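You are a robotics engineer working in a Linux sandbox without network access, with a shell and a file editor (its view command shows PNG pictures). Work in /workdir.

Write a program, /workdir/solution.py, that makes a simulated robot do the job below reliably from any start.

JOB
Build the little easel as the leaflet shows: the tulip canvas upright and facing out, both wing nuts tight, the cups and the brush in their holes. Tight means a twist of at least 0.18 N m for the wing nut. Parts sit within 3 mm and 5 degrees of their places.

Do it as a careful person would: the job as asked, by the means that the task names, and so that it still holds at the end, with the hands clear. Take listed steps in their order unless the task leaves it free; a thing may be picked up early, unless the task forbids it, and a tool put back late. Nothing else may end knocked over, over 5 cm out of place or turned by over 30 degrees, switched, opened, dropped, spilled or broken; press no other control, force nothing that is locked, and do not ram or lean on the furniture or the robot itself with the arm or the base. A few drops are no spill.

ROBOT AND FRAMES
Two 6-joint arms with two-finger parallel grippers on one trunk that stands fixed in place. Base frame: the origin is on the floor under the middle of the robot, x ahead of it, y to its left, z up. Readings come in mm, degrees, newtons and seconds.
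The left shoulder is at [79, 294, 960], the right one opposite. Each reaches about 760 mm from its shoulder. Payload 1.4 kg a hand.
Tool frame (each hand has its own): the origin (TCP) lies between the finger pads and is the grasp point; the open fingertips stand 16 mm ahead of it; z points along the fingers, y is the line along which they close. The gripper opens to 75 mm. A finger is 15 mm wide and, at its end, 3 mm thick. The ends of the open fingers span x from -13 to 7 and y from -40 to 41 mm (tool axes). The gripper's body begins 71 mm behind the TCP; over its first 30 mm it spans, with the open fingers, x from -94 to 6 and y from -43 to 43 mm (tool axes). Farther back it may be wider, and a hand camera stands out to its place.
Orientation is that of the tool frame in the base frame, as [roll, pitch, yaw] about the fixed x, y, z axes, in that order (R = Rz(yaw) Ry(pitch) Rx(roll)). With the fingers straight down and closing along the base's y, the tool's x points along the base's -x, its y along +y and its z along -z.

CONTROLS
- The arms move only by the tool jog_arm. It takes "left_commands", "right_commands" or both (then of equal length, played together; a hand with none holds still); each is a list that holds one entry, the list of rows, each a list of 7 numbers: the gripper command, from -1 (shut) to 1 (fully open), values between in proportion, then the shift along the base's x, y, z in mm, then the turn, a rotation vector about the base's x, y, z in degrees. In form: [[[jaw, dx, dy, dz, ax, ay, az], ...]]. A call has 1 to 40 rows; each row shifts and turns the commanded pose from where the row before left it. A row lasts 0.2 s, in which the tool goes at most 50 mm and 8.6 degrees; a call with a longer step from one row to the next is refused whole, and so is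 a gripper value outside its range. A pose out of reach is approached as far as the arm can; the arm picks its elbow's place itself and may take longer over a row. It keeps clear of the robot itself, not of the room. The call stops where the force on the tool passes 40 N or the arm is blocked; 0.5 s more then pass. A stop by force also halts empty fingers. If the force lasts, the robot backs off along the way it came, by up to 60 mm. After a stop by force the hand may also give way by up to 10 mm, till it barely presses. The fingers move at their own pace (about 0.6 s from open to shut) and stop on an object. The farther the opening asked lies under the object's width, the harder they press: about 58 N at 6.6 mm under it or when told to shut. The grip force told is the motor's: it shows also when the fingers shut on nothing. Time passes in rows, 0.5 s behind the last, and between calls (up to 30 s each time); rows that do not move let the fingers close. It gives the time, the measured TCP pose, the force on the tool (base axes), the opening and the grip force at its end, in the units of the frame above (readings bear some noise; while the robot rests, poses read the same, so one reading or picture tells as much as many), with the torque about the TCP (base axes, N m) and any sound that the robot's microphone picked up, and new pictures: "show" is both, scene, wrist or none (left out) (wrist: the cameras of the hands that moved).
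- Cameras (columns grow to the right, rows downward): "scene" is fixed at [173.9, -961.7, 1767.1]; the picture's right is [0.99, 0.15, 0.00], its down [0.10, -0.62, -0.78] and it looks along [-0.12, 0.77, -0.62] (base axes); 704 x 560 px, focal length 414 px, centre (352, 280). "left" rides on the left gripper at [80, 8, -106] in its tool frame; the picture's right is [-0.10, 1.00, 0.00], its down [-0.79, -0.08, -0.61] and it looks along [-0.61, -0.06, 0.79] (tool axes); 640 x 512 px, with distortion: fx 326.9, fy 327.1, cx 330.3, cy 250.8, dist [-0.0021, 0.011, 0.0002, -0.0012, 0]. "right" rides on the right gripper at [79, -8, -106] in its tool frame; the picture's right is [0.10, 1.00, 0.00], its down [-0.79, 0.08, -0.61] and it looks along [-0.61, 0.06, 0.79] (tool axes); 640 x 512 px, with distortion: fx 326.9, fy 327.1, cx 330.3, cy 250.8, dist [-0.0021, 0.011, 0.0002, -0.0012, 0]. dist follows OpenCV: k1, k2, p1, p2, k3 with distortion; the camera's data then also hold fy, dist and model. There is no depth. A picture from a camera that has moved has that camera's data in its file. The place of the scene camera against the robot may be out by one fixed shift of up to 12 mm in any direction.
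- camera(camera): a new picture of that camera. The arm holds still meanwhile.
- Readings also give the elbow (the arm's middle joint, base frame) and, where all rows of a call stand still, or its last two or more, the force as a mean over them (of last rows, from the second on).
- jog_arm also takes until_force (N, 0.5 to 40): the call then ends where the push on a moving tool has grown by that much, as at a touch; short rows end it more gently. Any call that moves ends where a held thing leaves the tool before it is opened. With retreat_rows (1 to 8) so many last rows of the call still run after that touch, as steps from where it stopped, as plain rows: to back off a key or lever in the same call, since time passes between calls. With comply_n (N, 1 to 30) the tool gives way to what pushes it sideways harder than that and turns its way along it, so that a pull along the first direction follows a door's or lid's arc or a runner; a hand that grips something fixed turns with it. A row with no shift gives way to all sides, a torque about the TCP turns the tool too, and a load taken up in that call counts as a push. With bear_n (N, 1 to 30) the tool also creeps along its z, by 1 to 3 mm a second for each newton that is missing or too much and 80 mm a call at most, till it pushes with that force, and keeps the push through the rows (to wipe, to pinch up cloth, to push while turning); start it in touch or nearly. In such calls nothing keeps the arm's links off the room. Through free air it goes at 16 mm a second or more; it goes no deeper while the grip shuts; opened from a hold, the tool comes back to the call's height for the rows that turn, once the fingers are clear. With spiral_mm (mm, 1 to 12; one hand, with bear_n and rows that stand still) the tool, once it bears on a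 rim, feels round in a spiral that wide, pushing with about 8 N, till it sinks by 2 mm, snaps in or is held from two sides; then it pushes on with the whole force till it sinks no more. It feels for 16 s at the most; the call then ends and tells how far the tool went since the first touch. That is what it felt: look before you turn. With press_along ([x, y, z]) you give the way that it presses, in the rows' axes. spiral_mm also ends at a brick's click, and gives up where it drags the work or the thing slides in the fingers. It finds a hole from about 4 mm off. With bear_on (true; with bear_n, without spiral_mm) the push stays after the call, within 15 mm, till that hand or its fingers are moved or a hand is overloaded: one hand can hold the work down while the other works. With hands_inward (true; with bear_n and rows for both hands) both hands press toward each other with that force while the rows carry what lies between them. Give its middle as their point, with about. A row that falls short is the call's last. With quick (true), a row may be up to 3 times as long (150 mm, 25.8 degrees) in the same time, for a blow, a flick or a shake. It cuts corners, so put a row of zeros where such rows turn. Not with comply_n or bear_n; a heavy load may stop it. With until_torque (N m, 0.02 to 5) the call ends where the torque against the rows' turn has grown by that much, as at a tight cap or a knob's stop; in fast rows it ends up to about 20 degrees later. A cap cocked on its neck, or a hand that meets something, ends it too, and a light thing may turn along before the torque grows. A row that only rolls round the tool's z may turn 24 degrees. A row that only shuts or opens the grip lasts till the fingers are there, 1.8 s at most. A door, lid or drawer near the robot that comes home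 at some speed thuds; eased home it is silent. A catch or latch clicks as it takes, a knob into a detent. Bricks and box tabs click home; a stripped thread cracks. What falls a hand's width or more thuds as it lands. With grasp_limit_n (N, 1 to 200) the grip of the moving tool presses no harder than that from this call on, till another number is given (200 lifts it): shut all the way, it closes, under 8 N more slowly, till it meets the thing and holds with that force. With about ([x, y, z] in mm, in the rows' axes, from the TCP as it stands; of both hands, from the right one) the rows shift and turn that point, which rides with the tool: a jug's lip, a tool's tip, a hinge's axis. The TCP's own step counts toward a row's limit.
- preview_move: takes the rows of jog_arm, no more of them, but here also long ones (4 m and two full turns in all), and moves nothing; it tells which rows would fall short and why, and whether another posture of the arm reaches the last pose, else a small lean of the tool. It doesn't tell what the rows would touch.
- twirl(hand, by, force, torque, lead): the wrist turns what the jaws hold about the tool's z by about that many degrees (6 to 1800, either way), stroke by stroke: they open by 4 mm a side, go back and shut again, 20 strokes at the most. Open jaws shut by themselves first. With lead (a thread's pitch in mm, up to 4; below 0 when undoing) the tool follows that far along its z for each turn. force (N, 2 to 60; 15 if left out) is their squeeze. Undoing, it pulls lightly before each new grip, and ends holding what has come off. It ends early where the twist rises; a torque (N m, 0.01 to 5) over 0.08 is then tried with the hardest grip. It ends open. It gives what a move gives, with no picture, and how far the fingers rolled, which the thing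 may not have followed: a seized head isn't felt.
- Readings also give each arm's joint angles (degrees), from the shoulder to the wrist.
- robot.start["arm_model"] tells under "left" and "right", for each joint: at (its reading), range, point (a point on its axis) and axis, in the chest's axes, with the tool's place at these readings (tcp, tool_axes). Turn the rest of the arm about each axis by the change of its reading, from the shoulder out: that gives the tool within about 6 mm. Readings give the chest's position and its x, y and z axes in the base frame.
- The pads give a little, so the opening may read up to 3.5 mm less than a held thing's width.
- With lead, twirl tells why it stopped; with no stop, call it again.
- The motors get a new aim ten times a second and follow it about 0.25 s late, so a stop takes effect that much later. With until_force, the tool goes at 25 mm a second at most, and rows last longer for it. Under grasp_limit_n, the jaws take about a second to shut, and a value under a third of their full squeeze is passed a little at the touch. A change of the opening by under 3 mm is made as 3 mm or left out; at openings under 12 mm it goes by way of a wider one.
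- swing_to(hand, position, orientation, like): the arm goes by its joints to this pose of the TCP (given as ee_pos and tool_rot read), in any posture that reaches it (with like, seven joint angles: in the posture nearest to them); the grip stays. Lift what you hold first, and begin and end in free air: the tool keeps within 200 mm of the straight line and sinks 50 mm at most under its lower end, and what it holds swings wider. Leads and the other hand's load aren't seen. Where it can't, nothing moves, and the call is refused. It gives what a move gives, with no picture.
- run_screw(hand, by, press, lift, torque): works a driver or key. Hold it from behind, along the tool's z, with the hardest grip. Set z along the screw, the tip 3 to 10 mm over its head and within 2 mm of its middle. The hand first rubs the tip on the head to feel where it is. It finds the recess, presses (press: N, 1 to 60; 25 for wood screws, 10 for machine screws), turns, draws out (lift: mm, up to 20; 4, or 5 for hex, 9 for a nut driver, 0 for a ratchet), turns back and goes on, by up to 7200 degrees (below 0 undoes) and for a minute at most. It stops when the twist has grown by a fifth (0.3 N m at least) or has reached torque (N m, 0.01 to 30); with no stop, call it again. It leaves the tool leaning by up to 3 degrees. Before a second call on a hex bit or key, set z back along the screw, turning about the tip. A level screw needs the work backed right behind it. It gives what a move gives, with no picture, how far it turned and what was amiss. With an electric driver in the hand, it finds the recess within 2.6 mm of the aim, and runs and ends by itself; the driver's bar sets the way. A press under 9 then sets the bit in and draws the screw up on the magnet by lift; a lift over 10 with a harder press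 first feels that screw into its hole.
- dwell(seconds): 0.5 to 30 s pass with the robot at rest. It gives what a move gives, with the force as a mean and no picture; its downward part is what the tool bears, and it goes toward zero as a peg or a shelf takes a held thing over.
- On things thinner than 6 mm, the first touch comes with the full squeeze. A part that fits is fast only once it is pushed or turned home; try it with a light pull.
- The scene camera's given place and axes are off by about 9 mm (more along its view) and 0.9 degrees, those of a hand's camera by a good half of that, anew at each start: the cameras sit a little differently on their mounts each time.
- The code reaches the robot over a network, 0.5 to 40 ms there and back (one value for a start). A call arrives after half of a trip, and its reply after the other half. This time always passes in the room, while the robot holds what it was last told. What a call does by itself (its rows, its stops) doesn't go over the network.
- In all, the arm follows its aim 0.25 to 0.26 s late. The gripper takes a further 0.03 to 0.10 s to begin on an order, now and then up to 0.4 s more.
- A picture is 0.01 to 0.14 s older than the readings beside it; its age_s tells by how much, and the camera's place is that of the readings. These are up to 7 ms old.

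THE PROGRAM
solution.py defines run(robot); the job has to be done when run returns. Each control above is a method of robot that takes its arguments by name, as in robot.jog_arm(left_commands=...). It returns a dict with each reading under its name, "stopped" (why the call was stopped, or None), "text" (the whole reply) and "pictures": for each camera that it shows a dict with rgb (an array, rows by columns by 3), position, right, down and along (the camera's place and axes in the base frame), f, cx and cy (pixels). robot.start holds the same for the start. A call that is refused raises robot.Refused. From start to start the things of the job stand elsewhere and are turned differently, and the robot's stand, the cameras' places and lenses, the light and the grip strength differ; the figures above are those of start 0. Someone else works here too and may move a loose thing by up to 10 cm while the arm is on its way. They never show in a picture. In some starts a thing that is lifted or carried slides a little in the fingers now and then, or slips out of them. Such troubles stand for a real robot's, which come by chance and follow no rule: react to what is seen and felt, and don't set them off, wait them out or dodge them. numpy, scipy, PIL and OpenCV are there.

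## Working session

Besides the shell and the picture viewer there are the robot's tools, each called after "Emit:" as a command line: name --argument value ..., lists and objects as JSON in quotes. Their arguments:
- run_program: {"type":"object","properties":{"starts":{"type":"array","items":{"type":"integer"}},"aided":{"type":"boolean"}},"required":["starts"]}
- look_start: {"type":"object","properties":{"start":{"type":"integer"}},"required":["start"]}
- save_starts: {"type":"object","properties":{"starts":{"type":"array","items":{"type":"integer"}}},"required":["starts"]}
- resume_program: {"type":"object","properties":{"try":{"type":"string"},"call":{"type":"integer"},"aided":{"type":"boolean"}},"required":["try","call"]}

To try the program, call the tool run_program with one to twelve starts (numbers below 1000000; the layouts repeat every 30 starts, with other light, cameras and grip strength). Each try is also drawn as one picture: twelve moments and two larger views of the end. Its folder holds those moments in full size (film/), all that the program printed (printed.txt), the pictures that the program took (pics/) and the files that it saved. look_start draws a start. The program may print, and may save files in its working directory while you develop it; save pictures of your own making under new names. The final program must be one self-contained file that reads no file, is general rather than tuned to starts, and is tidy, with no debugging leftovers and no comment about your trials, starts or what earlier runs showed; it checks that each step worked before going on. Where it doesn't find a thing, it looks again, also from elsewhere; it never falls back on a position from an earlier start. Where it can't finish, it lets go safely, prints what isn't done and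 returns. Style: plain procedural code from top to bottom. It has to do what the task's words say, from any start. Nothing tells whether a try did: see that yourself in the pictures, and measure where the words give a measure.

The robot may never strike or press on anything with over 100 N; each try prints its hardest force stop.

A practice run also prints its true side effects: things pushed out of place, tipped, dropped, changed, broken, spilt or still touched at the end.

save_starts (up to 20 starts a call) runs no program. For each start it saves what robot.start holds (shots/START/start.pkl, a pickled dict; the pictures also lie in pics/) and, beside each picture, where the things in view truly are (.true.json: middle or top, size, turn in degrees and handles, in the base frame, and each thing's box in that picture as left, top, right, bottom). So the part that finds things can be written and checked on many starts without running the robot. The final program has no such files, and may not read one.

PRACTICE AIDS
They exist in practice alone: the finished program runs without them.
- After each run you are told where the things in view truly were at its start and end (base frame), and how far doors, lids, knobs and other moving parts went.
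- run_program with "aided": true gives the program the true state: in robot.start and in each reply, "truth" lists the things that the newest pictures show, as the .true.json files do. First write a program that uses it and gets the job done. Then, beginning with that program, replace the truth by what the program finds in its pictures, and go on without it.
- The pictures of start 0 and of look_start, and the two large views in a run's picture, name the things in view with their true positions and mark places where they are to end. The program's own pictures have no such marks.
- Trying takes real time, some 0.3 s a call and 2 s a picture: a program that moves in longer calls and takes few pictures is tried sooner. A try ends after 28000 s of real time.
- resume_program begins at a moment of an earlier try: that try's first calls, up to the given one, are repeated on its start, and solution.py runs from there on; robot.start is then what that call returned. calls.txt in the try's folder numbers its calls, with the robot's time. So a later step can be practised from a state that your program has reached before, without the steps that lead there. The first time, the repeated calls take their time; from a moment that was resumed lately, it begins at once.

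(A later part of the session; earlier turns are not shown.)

Emit:
look_start --start 1

```text
time: 0.0
left_ee_pos: [270.2, 49.3, 965.2]
left_tool_rot: [-179.5, 0.6, 179.9]
left_force: [0.1, -0.1, -0.1]
left_ft_torque: [0.01, 0.0, 0.0]
left_opening: 75.0
left_gripper_force: 0.0
left_joint angles: [44.6, 18.0, 0.0, 86.9, 74.4, 90.1, 44.6]
left_elbow: [132.0, 228.9, 1211.1]
right_ee_pos: [285.7, -172.2, 991.9]
right_tool_rot: [179.7, -0.1, 179.9]
right_force: [-0.1, 0.8, 0.2]
right_ft_torque: [0.01, -0.02, -0.01]
right_opening: 75.0
right_gripper_force: 0.1
right_joint angles: [25.2, 5.7, 0.0, 95.9, 78.3, 89.7, 25.3]
right_elbow: [101.8, -280.1, 1223.1]
chest position: [0.0, -0.3, 960.0]
chest axes: [[1.0, 0.0, 0.0], [0.0, 1.0, 0.0], [0.0, 0.0, 1.0]]
pictures: runs/003_start1/pics/000_scene.png, runs/003_start1/pics/000_right.png, runs/003_start1/pics/000_left.png
```

View /workdir/runs/003_start1/pics/000_scene.png

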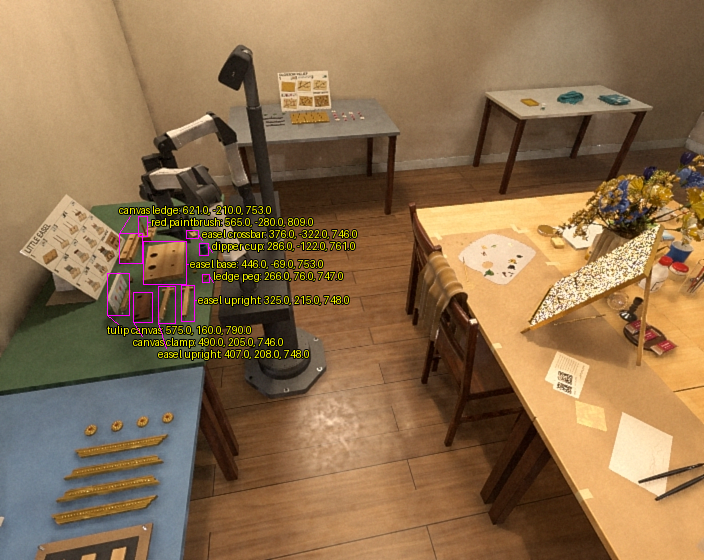

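View /workdir/runs/003_start1/pics/000_right.png

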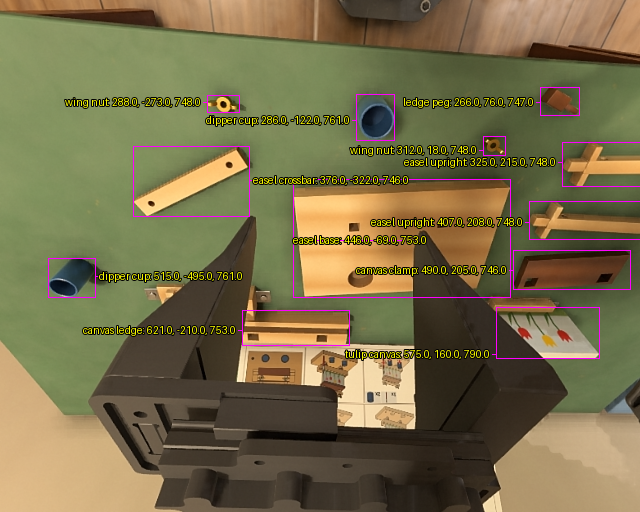

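View /workdir/runs/003_start1/pics/000_left.png

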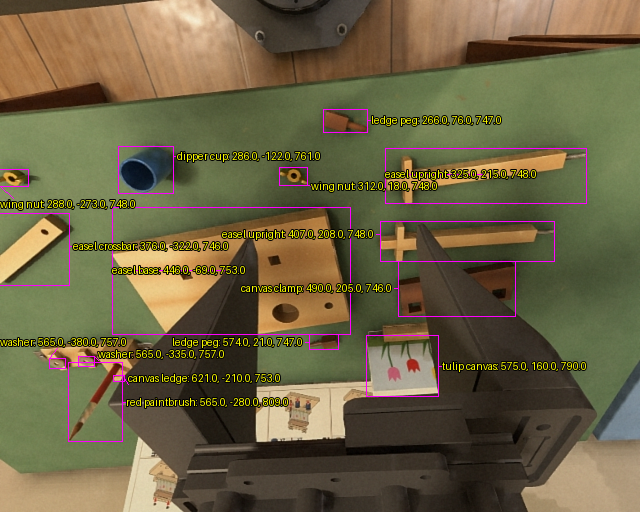

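```bash
cd /workdir; cat > solution.py <<'EOF'
import numpy as np, cv2
from scipy.spatial.transform import Rotation as Rot

def pose(r, h):
    return np.array(r[h+'_ee_pos'],float), Rot.from_euler('xyz', r[h+'_tool_rot'], degrees=True).as_matrix()
DOWN=np.diag([-1.,1,-1])
def Rv(v): return Rot.from_rotvec(v,degrees=True).as_matrix()
def run(robot):
    st={'r':robot.start}
    def move(h,p,R,jaw=1):
        p0,R0=pose(st['r'],h)
        d=np.array(p)-p0; rv=Rot.from_matrix(R@R0.T).as_rotvec(degrees=True)
        n=int(max(np.linalg.norm(d)/30,np.linalg.norm(rv)/6,1))+1
        rows=[[jaw,*(d/n),*(rv/n)] for i in range(n)]
        rows=[[float(x) for x in r] for r in rows]
        st['r']=robot.jog_arm(**{h+'_commands':[rows]})
        print(p, st['r']['text'])
    def snap(h):
        r=robot.camera(camera=h)
        print(r['text'])
    for t in robot.start['truth']: print(t)
    move('right',[300,-400,1050],DOWN)
    move('left',[400,182,1050],DOWN)
    move('left',[480,182,1020],Rv([0,-50,0])@DOWN); snap('left')
    move('left',[560,182,1020],Rv([0,-50,0])@DOWN); snap('left')
    for y in (280,182,90):
        move('left',[690,y,1020],Rv([0,-50,0])@DOWN); snap('left')
    for y in (90,182,280):
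        move('left',[650,y,950],Rv([0,-50,0])@DOWN); snap('left')
    for y in (280,182,90):
        move('left',[610,y,890],Rv([0,-50,0])@DOWN); snap('left')
    move('left',[500,182,1020],Rv([0,-50,0])@DOWN)
EOF
python3 -c "
import json
for s in (2,10,23,28):
    t=json.load(open(f'shots/{s}/pics/000_scene.true.json'))['things']
    for x in t:
        if x['name']=='leaflet': print(x)
"
```

```text
{'name': 'leaflet', 'centre': [707.0, 182.0, 873.0], 'size': [420.0, 193.0, 265.0], 'yaw': -91.0, 'tilt': 0, 'foot_top_z': [740.0, 1005.0], 'box': [17, 88, 137, 204]}
{'name': 'leaflet', 'centre': [699.0, 94.0, 873.0], 'size': [420.0, 193.0, 265.0], 'yaw': -86.0, 'tilt': 0, 'foot_top_z': [740.0, 1005.0], 'box': [9, 87, 121, 204]}
{'name': 'leaflet', 'centre': [664.0, 32.0, 873.0], 'size': [420.0, 193.0, 265.0], 'yaw': -92.0, 'tilt': 0, 'foot_top_z': [740.0, 1005.0], 'box': [77, 62, 191, 173]}
{'name': 'leaflet', 'centre': [672.0, 211.0, 873.0], 'size': [420.0, 193.0, 265.0], 'yaw': -89.0, 'tilt': 0, 'foot_top_z': [740.0, 1005.0], 'box': [3, 196, 110, 316]}
```

Emit:
run_program --starts '[2]' --aided true

```text
start 2: the program ran to its end; ended at 20 s after 25 calls; force stops 0; side effects: none; picture: runs/004_start2/film.png
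truly, at the start (base frame, mm): easel base middle [481.0, 126.0, 753.0], turned -96.0 degrees; canvas ledge middle [424.0, -215.0, 753.0], turned 100.0 degrees; tulip canvas middle [525.0, 360.0, 790.0], turned -90.0 degrees; canvas clamp middle [466.0, 399.0, 746.0], turned -97.0 degrees; easel crossbar middle [299.0, -39.0, 746.0], turned 96.0 degrees; red paintbrush middle [515.0, -80.0, 809.0], turned -90.0 degrees; easel upright middle [350.0, 413.0, 748.0], turned 92.0 degrees; ledge peg middle [321.0, 227.0, 747.0], turned -172.0 degrees; washer middle [515.0, -135.0, 757.0], turned -90.0 degrees; dipper cup middle [302.0, -261.0, 761.0], turned 36.0 degrees; easel upright middle [247.0, 428.0, 748.0], turned 97.0 degrees; ledge peg middle [352.0, -31.0, 747.0], turned -35.0 degrees; washer middle [515.0, -180.0, 757.0], turned -90.0 degrees; wing nut middle [325.0, -195.0, 748.0], turned 15.0 degrees; wing nut middle [603.0, -105.0, 748.0], turned -168.0 degrees; leaflet middle [707.0, 182.0, 873.0], turned -91.0 degrees
truly, at the end (base frame, mm): easel base middle [481.0, 126.0, 753.0], turned -96.0 degrees; canvas ledge middle [424.0, -215.0, 753.0], turned 100.0 degrees; tulip canvas middle [525.0, 360.0, 790.0], turned -90.0 degrees; canvas clamp middle [466.0, 399.0, 746.0], turned -97.0 degrees; easel crossbar middle [299.0, -39.0, 746.0], turned 96.0 degrees; red paintbrush middle [515.0, -80.0, 809.0], turned -90.0 degrees; easel upright middle [350.0, 413.0, 748.0], turned 92.0 degrees; ledge peg middle [321.0, 227.0, 747.0], turned -172.0 degrees; washer middle [515.0, -135.0, 757.0], turned -90.0 degrees; dipper cup middle [302.0, -261.0, 761.0], turned 36.0 degrees; easel upright middle [247.0, 428.0, 748.0], turned 97.0 degrees; ledge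 peg middle [352.0, -31.0, 747.0], turned -35.0 degrees; washer middle [515.0, -180.0, 757.0], turned -90.0 degrees; dipper cup middle [664.0, -71.0, 761.0], turned -162.0 degrees; wing nut middle [325.0, -195.0, 748.0], turned 15.0 degrees; wing nut middle [603.0, -105.0, 748.0], turned -168.0 degrees
, 87.4, 90.5, -20.4]
right_elbow: [107.9, -318.1, 1222.1]
left joints allow a turn about the tool's z of: [120.0, -120.0]
chest position: [0.1, 0.1, 960.1]
chest axes: [[1.0, 0.0, 0.0], [0.0, 1.0, 0.0], [0.0, 0.0, 1.0]]
taken
[610, 182, 890] time: 17.0
left_ee_pos: [609.7, 182.7, 890.7]
left_tool_rot: [-179.9, 50.5, 179.8]
left_force: [-5.7, 1.0, -0.5]
left_ft_torque: [0.01, -0.02, -0.05]
left_opening: 75.0
left_gripper_force: 0.1
left_joint angles: [14.5, 35.8, 0.0, 90.2, 4.3, 100.9, 9.2]
left_elbow: [229.0, 256.1, 1173.9]
right_ee_pos: [296.9, -406.1, 1032.1]
right_tool_rot: [-179.4, 0.2, 179.9]
right_force: [-1.5, 1.1, -0.3]
right_ft_torque: [-0.02, -0.01, 0.02]
right_opening: 75.0
right_gripper_force: 0.1
right_joint angles: [-20.5, 6.9, 0.0, 85.3, 87.4, 90.5, -20.4]
right_elbow: [107.9, -318.1, 1222.1]
left joints allow a turn about the tool's z of: [130.0, -110.0]
chest position: [0.1, 0.1, 960.1]
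chest axes: [[1.0, 0.0, 0.0], [0.0, 1.0, 0.0], [0.0, 0.0, 1.0]]
taken
[610, 90, 890] time: 18.4
left_ee_pos: [608.7, 88.3, 890.9]
left_tool_rot: [179.9, 50.1, 179.5]
left_force: [-4.5, 2.4, -0.6]
left_ft_torque: [-0.04, 0.0, -0.06]
left_opening: 75.0
left_gripper_force: 0.1
left_joint angles: [25.2, 43.0, 0.0, 77.2, 12.4, 108.8, 16.4]
left_elbow: [241.1, 214.9, 1152.9]
right_ee_pos: [296.9, -406.1, 1032.1]
right_tool_rot: [-179.4, 0.2, 179.9]
right_force: [-0.6, 1.1, -1.4]
right_ft_torque: [0.01, 0.04, 0.0]
right_opening: 75.0
right_gripper_force: 0.0
right_joint angles: [-20.5, 6.9, 0.0, 85.3, 87.4, 90.5, -20.4]
right_elbow: [107.9, -318.1, 1222.1]
left joints allow a turn about the tool's z of: [130.0, -100.0]
chest position: [0.1, 0.1, 960.1]
chest axes: [[1.0, 0.0, 0.0], [0.0, 1.0, 0.0], [0.0, 0.0, 1.0]]
taken
[500, 182, 1020] time: 20.3
left_ee_pos: [503.7, 181.3, 1019.1]
left_tool_rot: [-179.8, 50.1, -179.7]
left_force: [3.6, -2.4, 0.3]
left_ft_torque: [-0.04, -0.09, 0.04]
left_opening: 75.0
left_gripper_force: 0.0
left_joint angles: [19.0, 8.1, 0.0, 98.5, 24.9, 104.5, 12.7]
left_elbow: [113.9, 281.0, 1221.0]
right_ee_pos: [297.0, -406.1, 1032.1]
right_tool_rot: [-179.4, 0.2, 179.9]
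right_force: [-0.8, 0.3, -1.0]
right_ft_torque: [0.0, -0.04, -0.02]
right_opening: 75.0
right_gripper_force: 0.1
right_joint angles: [-20.5, 6.9, 0.0, 85.3, 87.4, 90.4, -20.4]
right_elbow: [107.9, -318.1, 1222.1]
left joints allow a turn about the tool's z of: [130.0, -100.0]
chest position: [0.1, 0.1, 960.1]
chest axes: [[1.0, 0.0, 0.0], [0.0, 1.0, 0.0], [0.0, 0.0, 1.0]]
```

```bash
cd /workdir; ls -R runs/004_start2 | head -60; cat runs/004_start2/calls.txt | cut -c1-200
```

```text
runs/004_start2:
calls.txt
film
film.png
pics
printed.txt
solution.py

runs/004_start2/film:
00_0s.png
01_0s.png
02_6s.png
03_6s.png
04_6s.png
05_12s.png
06_12s.png
07_17s.png
08_17s.png
09_17s.png
10_20s.png
11_20s.png

runs/004_start2/pics:
000_left.json
000_left.png
000_right.json
000_right.png
000_scene.json
000_scene.png
004_left.json
004_left.png
007_left.json
007_left.png
009_left.json
009_left.png
011_left.json
011_left.png
013_left.json
013_left.png
016_left.json
016_left.png
018_left.json
018_left.png
020_left.json
020_left.png
022_left.json
022_left.png
025_left.json
025_left.png
027_left.json
027_left.png
1 1.2 s jog_arm
2 2.4 s jog_arm
3 4.7 s jog_arm
4 4.7 s camera
5 5.9 s jog_arm
6 5.9 s camera
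7 7.8 s jog_arm
8 7.8 s camera
9 9.1 s jog_arm
10 9.1 s camera
11 10.0 s jog_arm
12 10.0 s camera
13 11.8 s jog_arm
14 11.8 s camera
15 13.1 s jog_arm
16 13.2 s camera
17 14.5 s jog_arm
18 14.5 s camera
19 15.7 s jog_arm
20 15.7 s camera
21 17.0 s jog_arm
22 17.0 s camera
23 18.4 s jog_arm
24 18.4 s camera
25 20.3 s jog_arm
```

View /workdir/runs/004_start2/film.png

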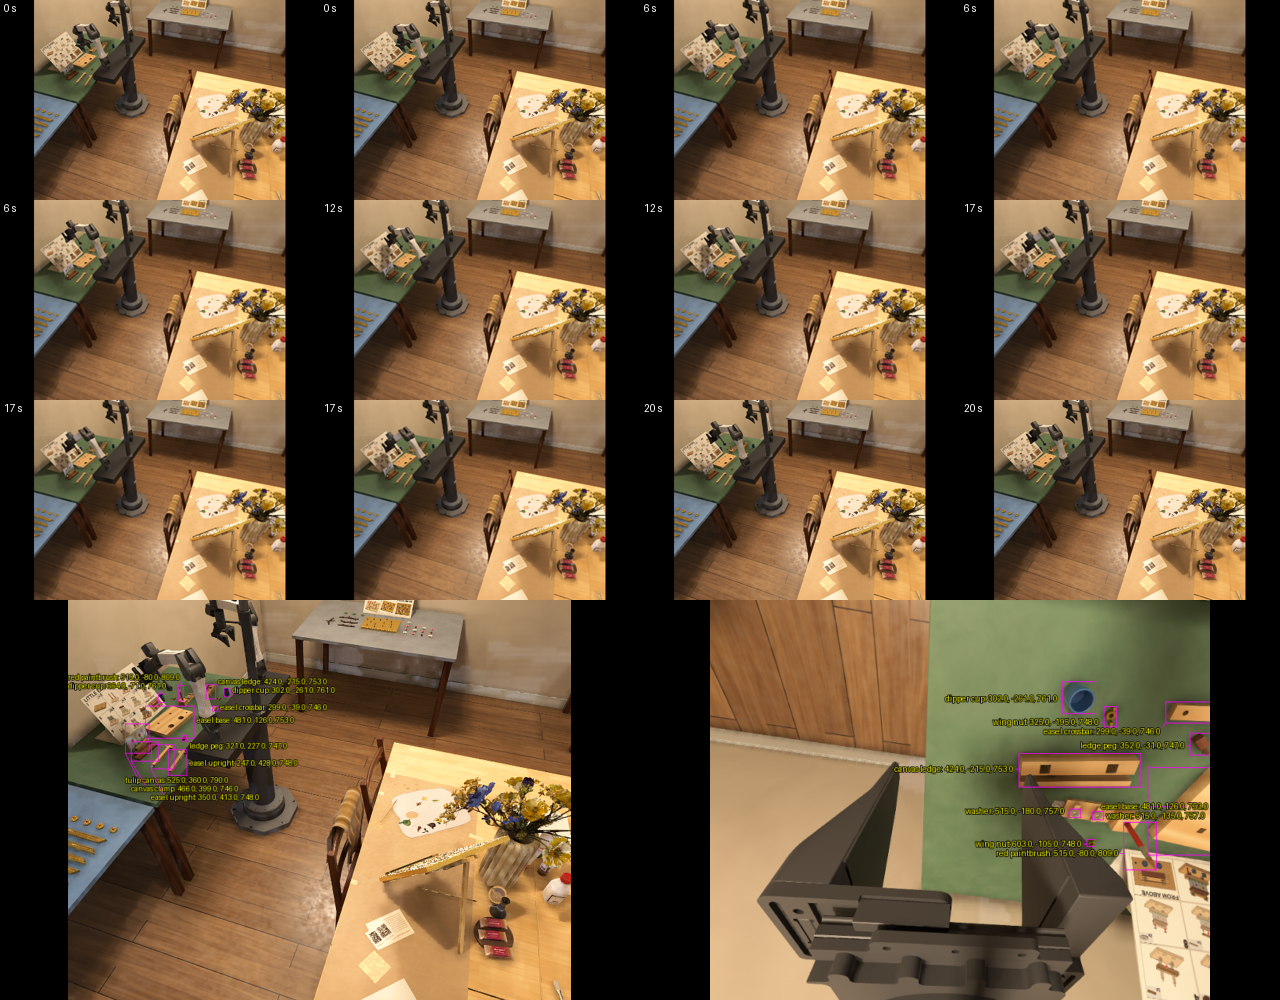

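```bash
cd /workdir; mkdir -p tmp; cat > tools_m.py <<'EOF'
import cv2, numpy as np, sys
def montage(files, out, cols=3, rot=False, scale=1.0, crop=None):
    ims=[]
    for f in files:
        im=cv2.imread(f) if isinstance(f,str) else f
        if crop: im=im[crop[1]:crop[3],crop[0]:crop[2]]
        if rot: im=im[::-1,::-1]
        im=cv2.resize(im,None,fx=scale,fy=scale,interpolation=cv2.INTER_CUBIC if scale>1 else cv2.INTER_AREA)
        if isinstance(f,str): cv2.putText(im,f.split('/')[-1][:-4],(3,14),0,0.5,(0,255,255),1)
        ims.append(im)
    h=max(i.shape[0] for i in ims); w=max(i.shape[1] for i in ims)
    rows=(len(ims)+cols-1)//cols
    M=np.zeros((rows*h,cols*w,3),np.uint8)
    for k,im in enumerate(ims): M[k//cols*h:k//cols*h+im.shape[0],k%cols*w:k%cols*w+im.shape[1]]=im
    cv2.imwrite(out,M)
EOF
python3 -c "
from tools_m import *
import glob
f=sorted(glob.glob('runs/004_start2/pics/*left.png'))[1:]
montage(f[1:2],'tmp/a.png',1,True,2.0)
montage(f[2:8],'tmp/b.png',3,True,1.0)
"
```

```text
(no output)
```

View /workdir/tmp/a.png

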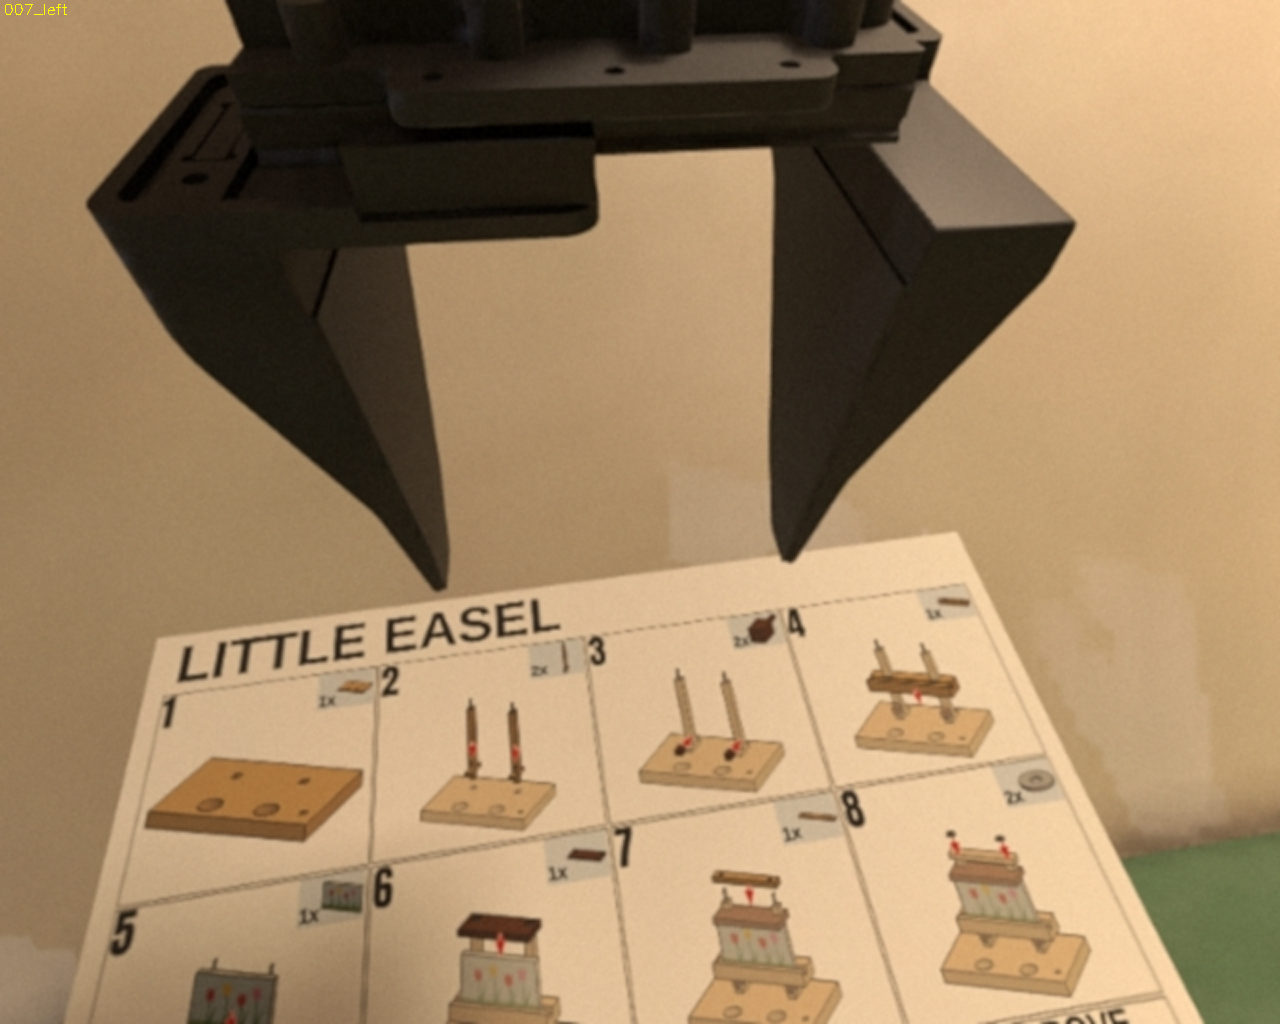

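View /workdir/tmp/b.png

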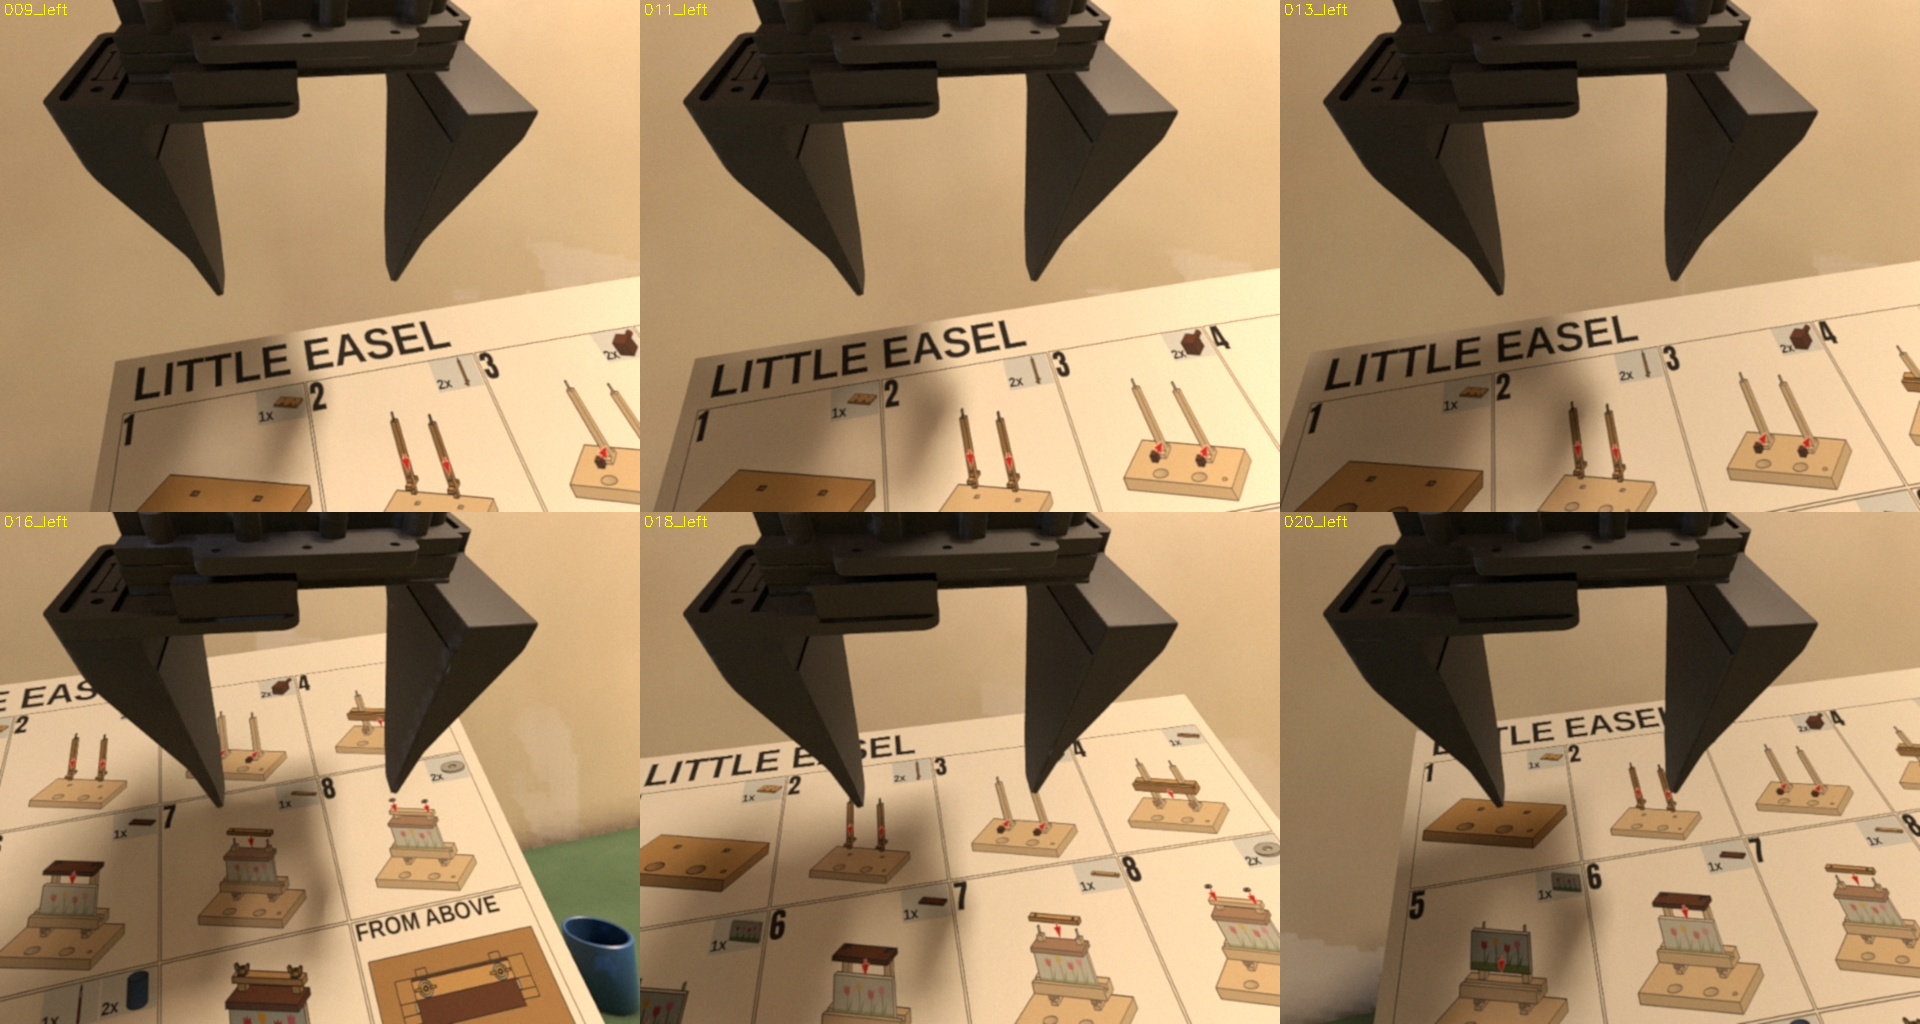

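```bash
cd /workdir; cat > solution.py <<'EOF'
import numpy as np, cv2, json
from scipy.spatial.transform import Rotation as Rot

def pose(r, h):
    return np.array(r[h+'_ee_pos'],float), Rot.from_euler('xyz', r[h+'_tool_rot'], degrees=True).as_matrix()
DOWN=np.diag([-1.,1,-1])
def Rv(v): return Rot.from_rotvec(v,degrees=True).as_matrix()
def run(robot):
    st={'r':robot.start}
    log=open('log.txt','w')
    def move(h,p,R,jaw=1):
        p0,R0=pose(st['r'],h)
        d=np.array(p)-p0; rv=Rot.from_matrix(R@R0.T).as_rotvec(degrees=True)
        n=int(max(np.linalg.norm(d)/30,np.linalg.norm(rv)/6,1))+1
        rows=[[jaw,*(d/n),*(rv/n)] for i in range(n)]
        rows=[[float(x) for x in r] for r in rows]
        st['r']=robot.jog_arm(**{h+'_commands':[rows]})
        print(p, st['r']['text'],file=log)
    def snap(h):
        r=robot.camera(camera=h)
    move('right',[250,-450,1050],DOWN)
    move('left',[400,182,1050],DOWN)
    R=Rv([0,-25,0])@DOWN
    for k,fr in enumerate((0.76,0.47,0.18)):
        for y in (150,50,-50,-150)[::(-1)**k]:
            c=np.array([610+193*fr,182+y,740+265*fr])
            p=c-R@np.array([40,0,62 if k<2 else 80])
            move('left',p,R); snap('left')
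    move('left',[500,182,1020],DOWN)
    log.close()
EOF
```

```text
(no output)
```

Emit:
run_program --starts '[2]'

```text
start 2: the program ran to its end; ended at 14 s after 27 calls; force stops 0; side effects: none; picture: runs/005_start2/film.png
truly, at the start (base frame, mm): easel base middle [481.0, 126.0, 753.0], turned -96.0 degrees; canvas ledge middle [424.0, -215.0, 753.0], turned 100.0 degrees; tulip canvas middle [525.0, 360.0, 790.0], turned -90.0 degrees; canvas clamp middle [466.0, 399.0, 746.0], turned -97.0 degrees; easel crossbar middle [299.0, -39.0, 746.0], turned 96.0 degrees; red paintbrush middle [515.0, -80.0, 809.0], turned -90.0 degrees; easel upright middle [350.0, 413.0, 748.0], turned 92.0 degrees; ledge peg middle [321.0, 227.0, 747.0], turned -172.0 degrees; washer middle [515.0, -135.0, 757.0], turned -90.0 degrees; dipper cup middle [302.0, -261.0, 761.0], turned 36.0 degrees; easel upright middle [247.0, 428.0, 748.0], turned 97.0 degrees; ledge peg middle [352.0, -31.0, 747.0], turned -35.0 degrees; washer middle [515.0, -180.0, 757.0], turned -90.0 degrees; wing nut middle [325.0, -195.0, 748.0], turned 15.0 degrees; wing nut middle [603.0, -105.0, 748.0], turned -168.0 degrees; leaflet middle [707.0, 182.0, 873.0], turned -91.0 degrees
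truly, at the end (base frame, mm): easel base middle [481.0, 126.0, 753.0], turned -96.0 degrees; canvas ledge middle [424.0, -215.0, 753.0], turned 100.0 degrees; tulip canvas middle [525.0, 360.0, 790.0], turned -90.0 degrees; canvas clamp middle [466.0, 399.0, 746.0], turned -97.0 degrees; easel crossbar middle [299.0, -39.0, 746.0], turned 96.0 degrees; red paintbrush middle [515.0, -80.0, 809.0], turned -90.0 degrees; easel upright middle [350.0, 413.0, 748.0], turned 92.0 degrees; ledge peg middle [321.0, 227.0, 747.0], turned -172.0 degrees; washer middle [515.0, -135.0, 757.0], turned -90.0 degrees; dipper cup middle [302.0, -261.0, 761.0], turned 36.0 degrees; easel upright middle [247.0, 428.0, 748.0], turned 97.0 degrees; ledge peg middle [352.0, -31.0, 747.0], turned -35.0 degrees; washer middle [515.0, -180.0, 757.0], turned -90.0 degrees; wing nut middle [325.0, -195.0, 748.0], turned 15.0 degrees; leaflet middle [707.0, 182.0, 873.0], turned -91.0 degrees
```

```bash
cd /workdir; python3 -c "
from tools_m import *
import glob
f=sorted(glob.glob('runs/005_start2/pics/*left.png'))[1:]
f=f[:4]+f[4:8][::-1]+f[8:]
montage(f[:6],'tmp/a.png',3,True,1.7,(150,0,520,270))
montage(f[6:],'tmp/b.png',3,True,1.7,(150,0,520,270))
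"
```

```text
(no output)
```

View /workdir/tmp/a.png

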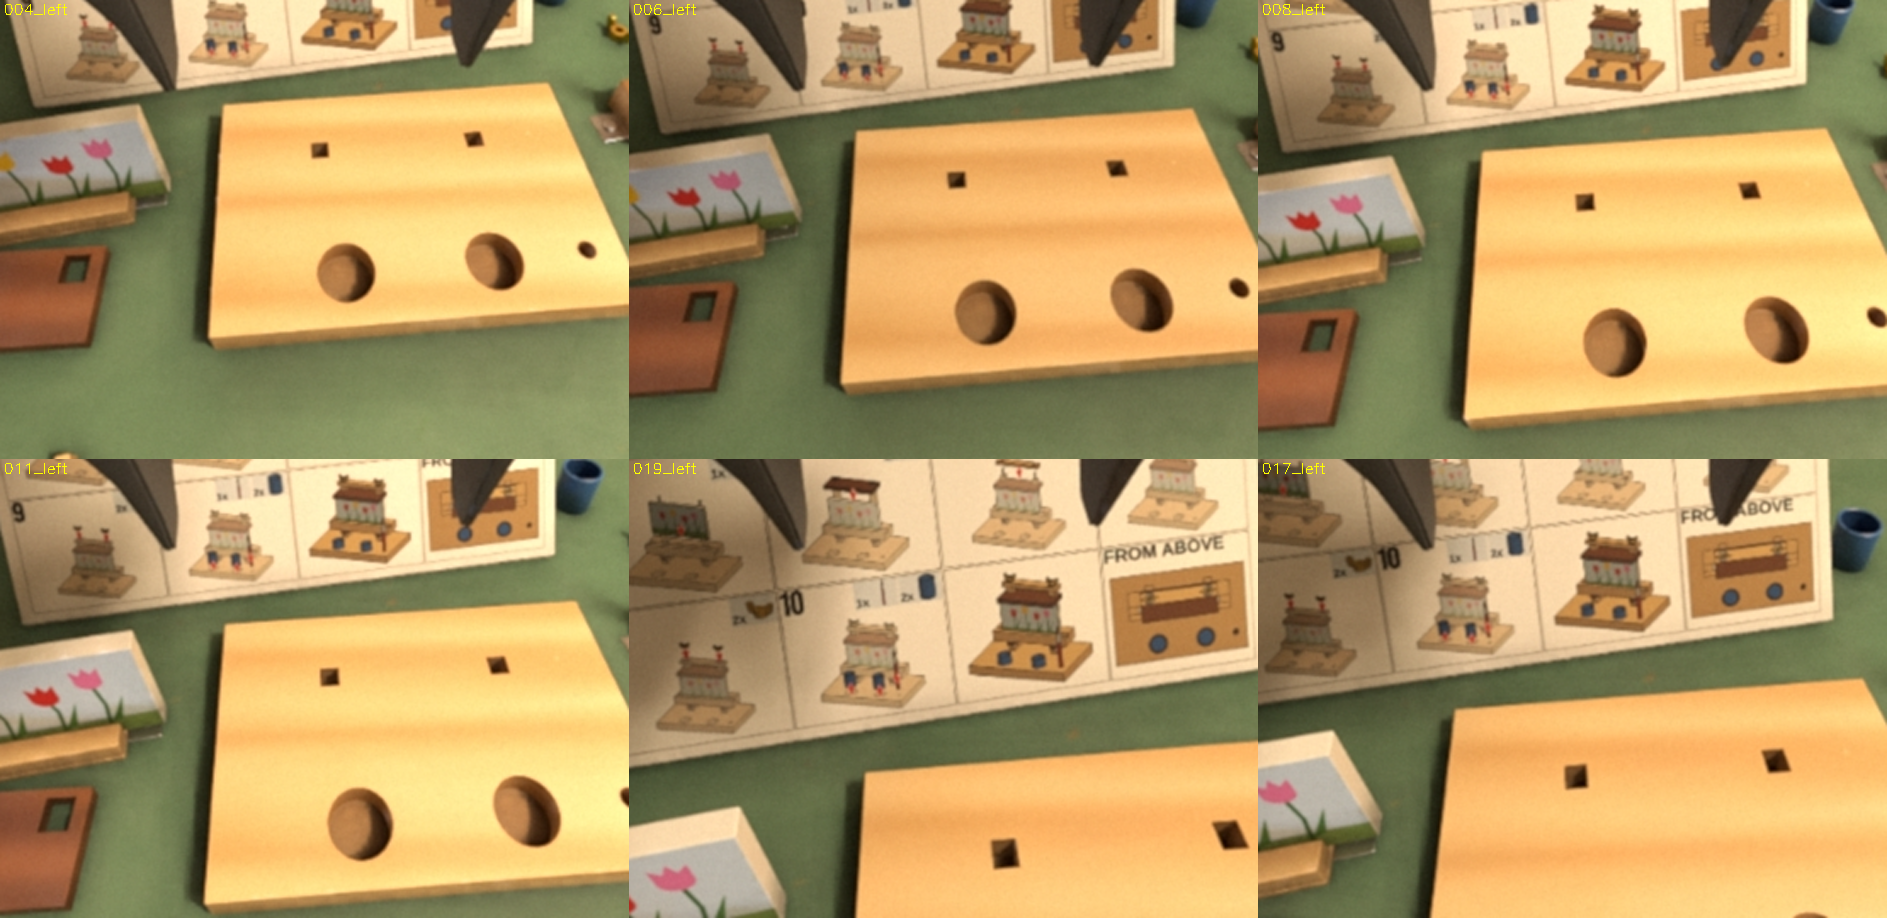

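View /workdir/tmp/b.png

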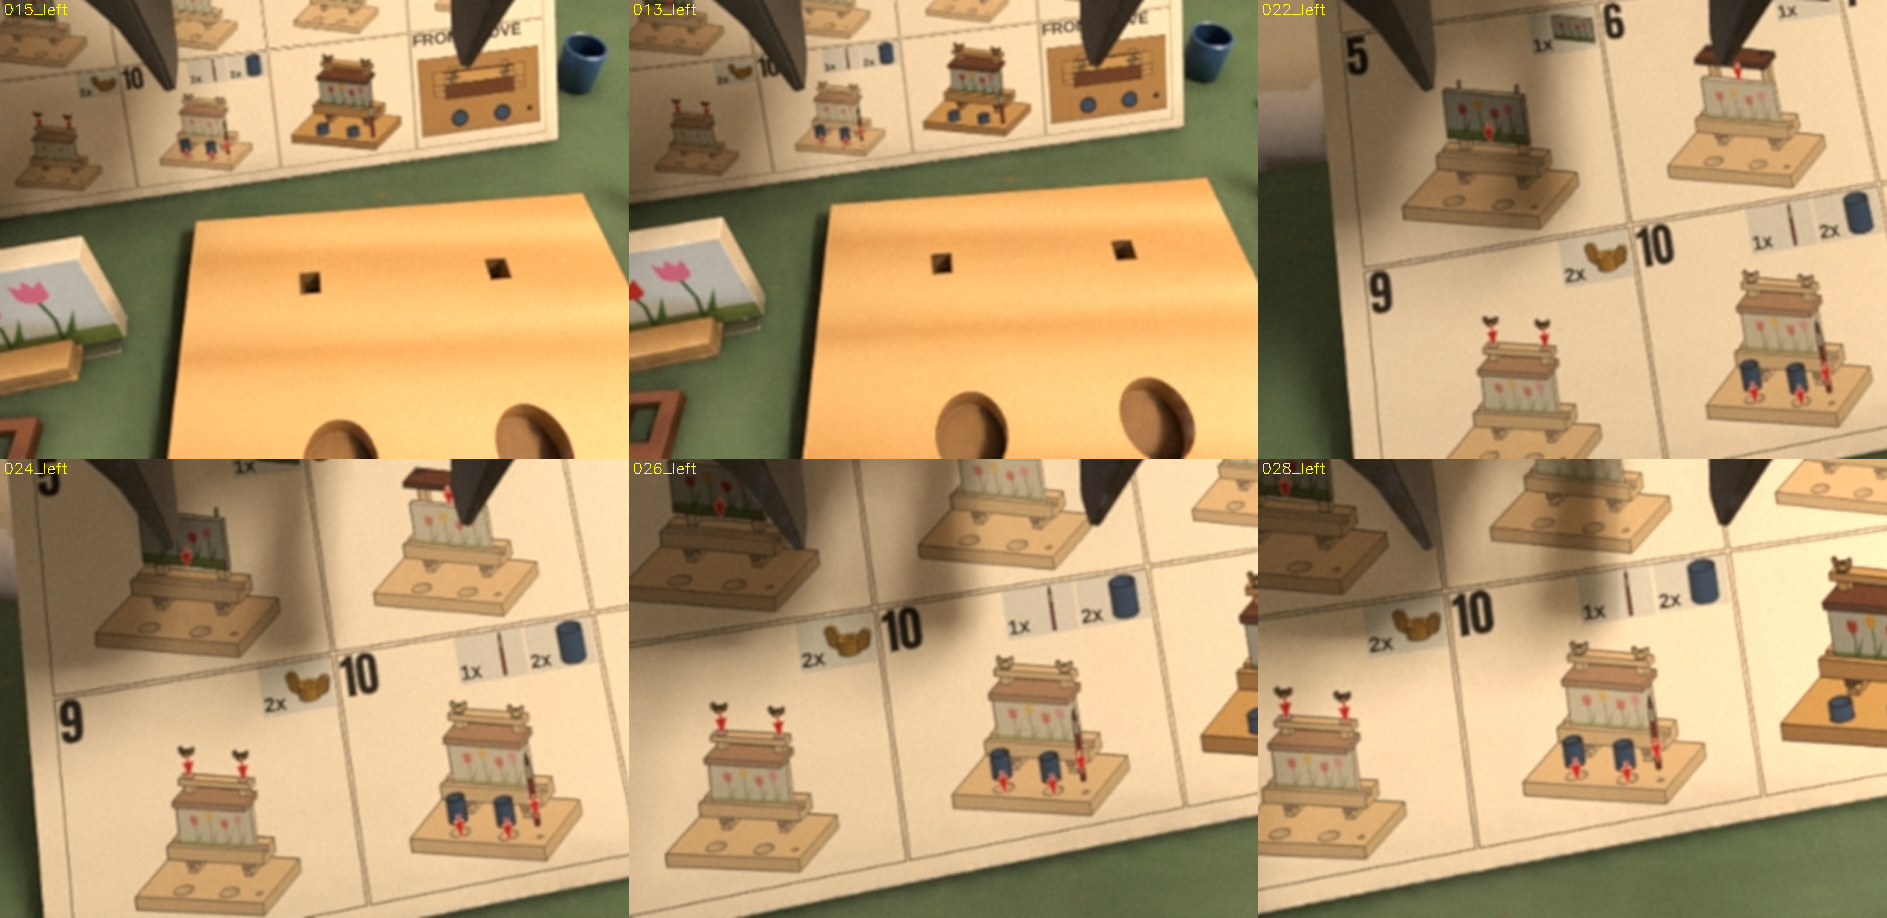

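```bash
cd /workdir; grep -v -E "^(right|chest|left_f|left_g|left_op|left_el)" runs/005_start2/log.txt | cut -c1-400 | sed -n 1,45p
```

```text
[250, -450, 1050] time: 1.2
left_ee_pos: [349.8, 180.3, 962.1]
left_tool_rot: [179.2, -0.8, -179.9]
left_joint angles: [19.9, 19.2, 0.0, 86.3, 75.5, 90.5, 20.0]
[400, 182, 1050] time: 2.3
left_ee_pos: [373.5, 179.7, 1008.4]
left_tool_rot: [179.7, -0.2, -179.9]
left_joint angles: [18.7, 24.9, 0.0, 67.6, 87.8, 90.2, 18.8]
left hand out of reach, approached as far as the arm can: row 3 (row 3: joint 4 at its end (1 is at the shoulder); short by 24.0 mm and 0.0 degrees)
left joints allow a turn about the tool's z of: [140.0, -100.0]
[ 766.72997925  332.         1014.49581327] time: 3.2
left_ee_pos: [407.9, 196.3, 1007.0]
left_tool_rot: [179.8, 2.1, -179.9]
left_joint angles: [15.1, 30.0, 0.0, 59.9, 88.1, 90.7, 15.2]
left hand out of reach, approached as far as the arm can: row 2 (row 2: joint 4 at its end (1 is at the shoulder); short by 20.0 mm and 1.0 degrees)
left joints allow a turn about the tool's z of: [140.0, -100.0]
[ 766.72997925  232.         1014.49581327] time: 4.0
left_ee_pos: [424.9, 197.9, 1005.5]
left_tool_rot: [180.0, 3.5, -179.8]
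left_joint angles: [14.4, 33.0, 0.0, 55.4, 88.2, 90.9, 14.6]
left hand out of reach, approached as far as the arm can: row 1 (row 1: joint 4 at its end (1 is at the shoulder); short by 11.0 mm and 0.0 degrees)
left joints allow a turn about the tool's z of: [140.0, -100.0]
[ 766.72997925  132.         1014.49581327] time: 4.8
left_ee_pos: [435.2, 195.9, 1005.4]
left_tool_rot: [-179.7, 4.7, -179.7]
left_joint angles: [14.3, 34.8, 0.0, 52.5, 88.1, 90.9, 14.5]
left hand out of reach, approached as far as the arm can: row 1 (row 1: joint 4 at its end (1 is at the shoulder); short by 21.0 mm and 1.0 degrees)
left joints allow a turn about the tool's z of: [140.0, -100.0]
[ 766.72997925   32.         1014.49581327] time: 5.5
left_ee_pos: [442.4, 193.3, 1003.9]
left_tool_rot: [-179.9, 5.6, -179.7]
left_joint angles: [14.5, 36.0, 0.0, 50.7, 87.9, 91.3, 14.7]
left hand out of reach, approached as far as the arm can: row 1 (row 1: joint 4 at its end (1 is at the shoulder); short by 19.0 mm and 1.0 degrees)
left joints allow a turn about the tool's z of: [140.0, -100.0]
[710.75997925  32.         937.64581327] time: 6.5
left_ee_pos: [464.9, 177.9, 996.4]
left_tool_rot: [-179.8, 7.5, -179.9]
left_joint angles: [15.9, 41.8, 0.0, 42.6, 88.3, 91.9, 15.9]
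left hand out of reach, approached as far as the arm can: row 2 (row 2: joint 4 at its end (1 is at the shoulder); short by 30.0 mm and 1.0 degrees)
left joints allow a turn about the tool's z of: [140.0, -100.0]
[710.75997925 132.         937.64581327] time: 7.2
left_ee_pos: [473.3, 176.3, 993.6]
left_tool_rot: [-179.6, 8.5, -179.9]
left_joint angles: [15.8, 43.3, 0.0, 40.5, 87.8, 91.9, 15.8]
left hand out of reach, approached as far as the arm can: row 1 (row 1: joint 4 at its end (1 is at the shoulder); short by 19.0 mm and 1.0 degrees)
```

```bash
cd /workdir; python3 -c "
import pickle, numpy as np
from scipy.spatial.transform import Rotation as Rot
np.set_printoptions(precision=3,suppress=True,linewidth=150)
for s in (0,1,5,9,17):
  st=pickle.load(open(f'shots/{s}/start.pkl','rb'))
  print(s,st['chest position'],st['chest axes'], [ (c,p['f'],p['cx'],p['cy'],p.get('dist')) for c,p in st['pictures'].items()])
  for h in ('left','right'):
    m=st['arm_model'][h]
    P=np.array(m['point']);A=np.array(m['axis']);tcp=np.array(m['tcp']);T=np.array(m['tool_axes']).T
    ref=[0,0,0,90,90,90,0]
    for i in (6,5,4,3,1,0):
        R=Rot.from_rotvec(A[i]/np.linalg.norm(A[i])*(ref[i]-m['at'][i]),degrees=True).as_matrix()
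        for j in range(i+1,7): P[j]=P[i]+R@(P[j]-P[i]);A[j]=R@A[j]
        tcp=P[i]+R@(tcp-P[i]);T=R@T
    if s<2: print(h,P[[0,1,3,4,5,6]].tolist().__repr__()[:0],P[[0,1,3,4,5,6]].ravel(),A[[0,1,3,4,5,6]].ravel(),tcp,T.ravel())
    p=st['pictures'][h];R=Rot.from_euler('xyz',st[h+'_tool_rot'],degrees=True).as_matrix()
    print('  cam',h,R.T@(p['position']-st[h+'_ee_pos']),R.T@p['right'],R.T@p['along'])
"

```

```text
0 [0.2, -0.0, 959.8] [[1.0, 0.0, 0.0], [0.0, 1.0, 0.0], [0.0, 0.0, 1.0]] [('scene', 414.3, 352.0, 280.0, None), ('right', 326.9, 330.3, 250.8, array([-0.002,  0.011,  0.   , -0.001,  0.   ])), ('left', 326.9, 330.3, 250.8, array([-0.002,  0.011,  0.   , -0.001,  0.   ]))]
left  [ 60.    300.    -40.9    80.017 299.936   0.     79.974 299.928 264.003 324.928 299.984 324.01  364.499 299.951 249.948 325.009 300.028 214.71 ] [ 0.  0. -1.  0.  1.  0.  0.  1. -0.  0.  1. -0.  1. -0.  0. -0.  0.  1.] [281.015 299.956  83.706] [-1.  0.  0.  0.  1. -0. -0. -0. -1.]
  cam left [  78.686    7.778 -106.842] [-0.098  0.995 -0.   ] [-0.61 -0.06  0.79]
right  [  60.    -300.     -40.9     79.972 -299.995    0.      79.96  -299.943  264.025  324.963 -299.975  323.994  364.507 -299.965  249.979  325.003
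 -299.933  214.69 ] [ 0.  0.  1. -0.  1.  0. -0.  1. -0. -0.  1. -0. -1. -0. -0.  0. -0. -1.] [ 280.954 -299.949   83.759] [-1. -0.  0. -0.  1. -0. -0. -0. -1.]
  cam right [  79.971   -9.621 -106.037] [0.098 0.995 0.   ] [-0.609  0.06   0.791]
1 [0.0, -0.3, 960.0] [[1.0, 0.0, 0.0], [0.0, 1.0, 0.0], [0.0, 0.0, 1.0]] [('scene', 391.4, 352.0, 280.0, None), ('right', 326.9, 330.3, 250.8, array([-0.002,  0.011,  0.   , -0.001,  0.   ])), ('left', 326.9, 330.3, 250.8, array([-0.002,  0.011,  0.   , -0.001,  0.   ]))]
left  [ 60.    300.    -40.9    80.011 299.945   0.     79.979 300.003 264.027 324.945 299.975 324.033 364.453 300.003 250.024 325.038 299.993 214.723] [ 0.  0. -1.  0.  1.  0.  0.  1.  0.  0.  1.  0.  1. -0.  0. -0. -0.  1.] [281.035 299.992  83.75 ] [-1. -0.  0. -0.  1.  0. -0.  0. -1.]
  cam left [  78.502    7.629 -106.799] [-0.097  0.995 -0.   ] [-0.61  -0.059  0.79 ]
right  [  60.    -300.     -40.9     79.996 -299.998    0.      79.941 -299.975  264.014  324.963 -300.011  323.983  364.444 -300.018  250.048  324.952
 -300.021  214.682] [ 0.  0.  1. -0.  1.  0. -0.  1.  0. -0.  1.  0. -1. -0. -0. -0. -0. -1.] [ 280.946 -299.995   83.715] [-1. -0. -0. -0.  1. -0.  0. -0. -1.]
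  cam right [  80.368   -9.484 -106.111] [0.098 0.995 0.001] [-0.61   0.059  0.79 ]
5 [0.2, 0.1, 959.9] [[1.0, 0.0, 0.0], [0.0, 1.0, 0.0], [0.0, 0.0, 1.0]] [('scene', 378.2, 352.0, 280.0, None), ('right', 326.9, 330.3, 250.8, array([-0.002,  0.011,  0.   , -0.001,  0.   ])), ('left', 326.9, 330.3, 250.8, array([-0.002,  0.011,  0.   , -0.001,  0.   ]))]
  cam left [  79.331    8.758 -106.732] [-0.097  0.995  0.001] [-0.61 -0.06  0.79]
  cam right [  77.885   -8.15  -106.215] [ 0.098  0.995 -0.   ] [-0.609  0.06   0.791]
9 [0.1, 0.2, 959.9] [[1.0, 0.0, 0.0], [0.0, 1.0, 0.0], [0.0, 0.0, 1.0]] [('scene', 664.0, 352.0, 280.0, None), ('right', 326.9, 330.3, 250.8, array([-0.002,  0.011,  0.   , -0.001,  0.   ])), ('left', 326.9, 330.3, 250.8, array([-0.002,  0.011,  0.   , -0.001,  0.   ]))]
  cam left [  80.258    7.142 -106.602] [-0.097  0.995  0.002] [-0.61 -0.06  0.79]
  cam right [  80.274   -5.885 -105.992] [0.099 0.995 0.001] [-0.609  0.06   0.791]
17 [-0.1, 0.0, 959.9] [[1.0, 0.0, 0.0], [0.0, 1.0, 0.0], [0.0, 0.0, 1.0]] [('scene', 482.9, 352.0, 280.0, None), ('right', 326.9, 330.3, 250.8, array([-0.002,  0.011,  0.   , -0.001,  0.   ])), ('left', 326.9, 330.3, 250.8, array([-0.002,  0.011,  0.   , -0.001,  0.   ]))]
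  cam left [  80.141    6.973 -106.593] [-0.098  0.995 -0.   ] [-0.609 -0.06   0.791]
  cam right [  80.888   -6.67  -106.324] [0.099 0.995 0.   ] [-0.609  0.06   0.791]
```

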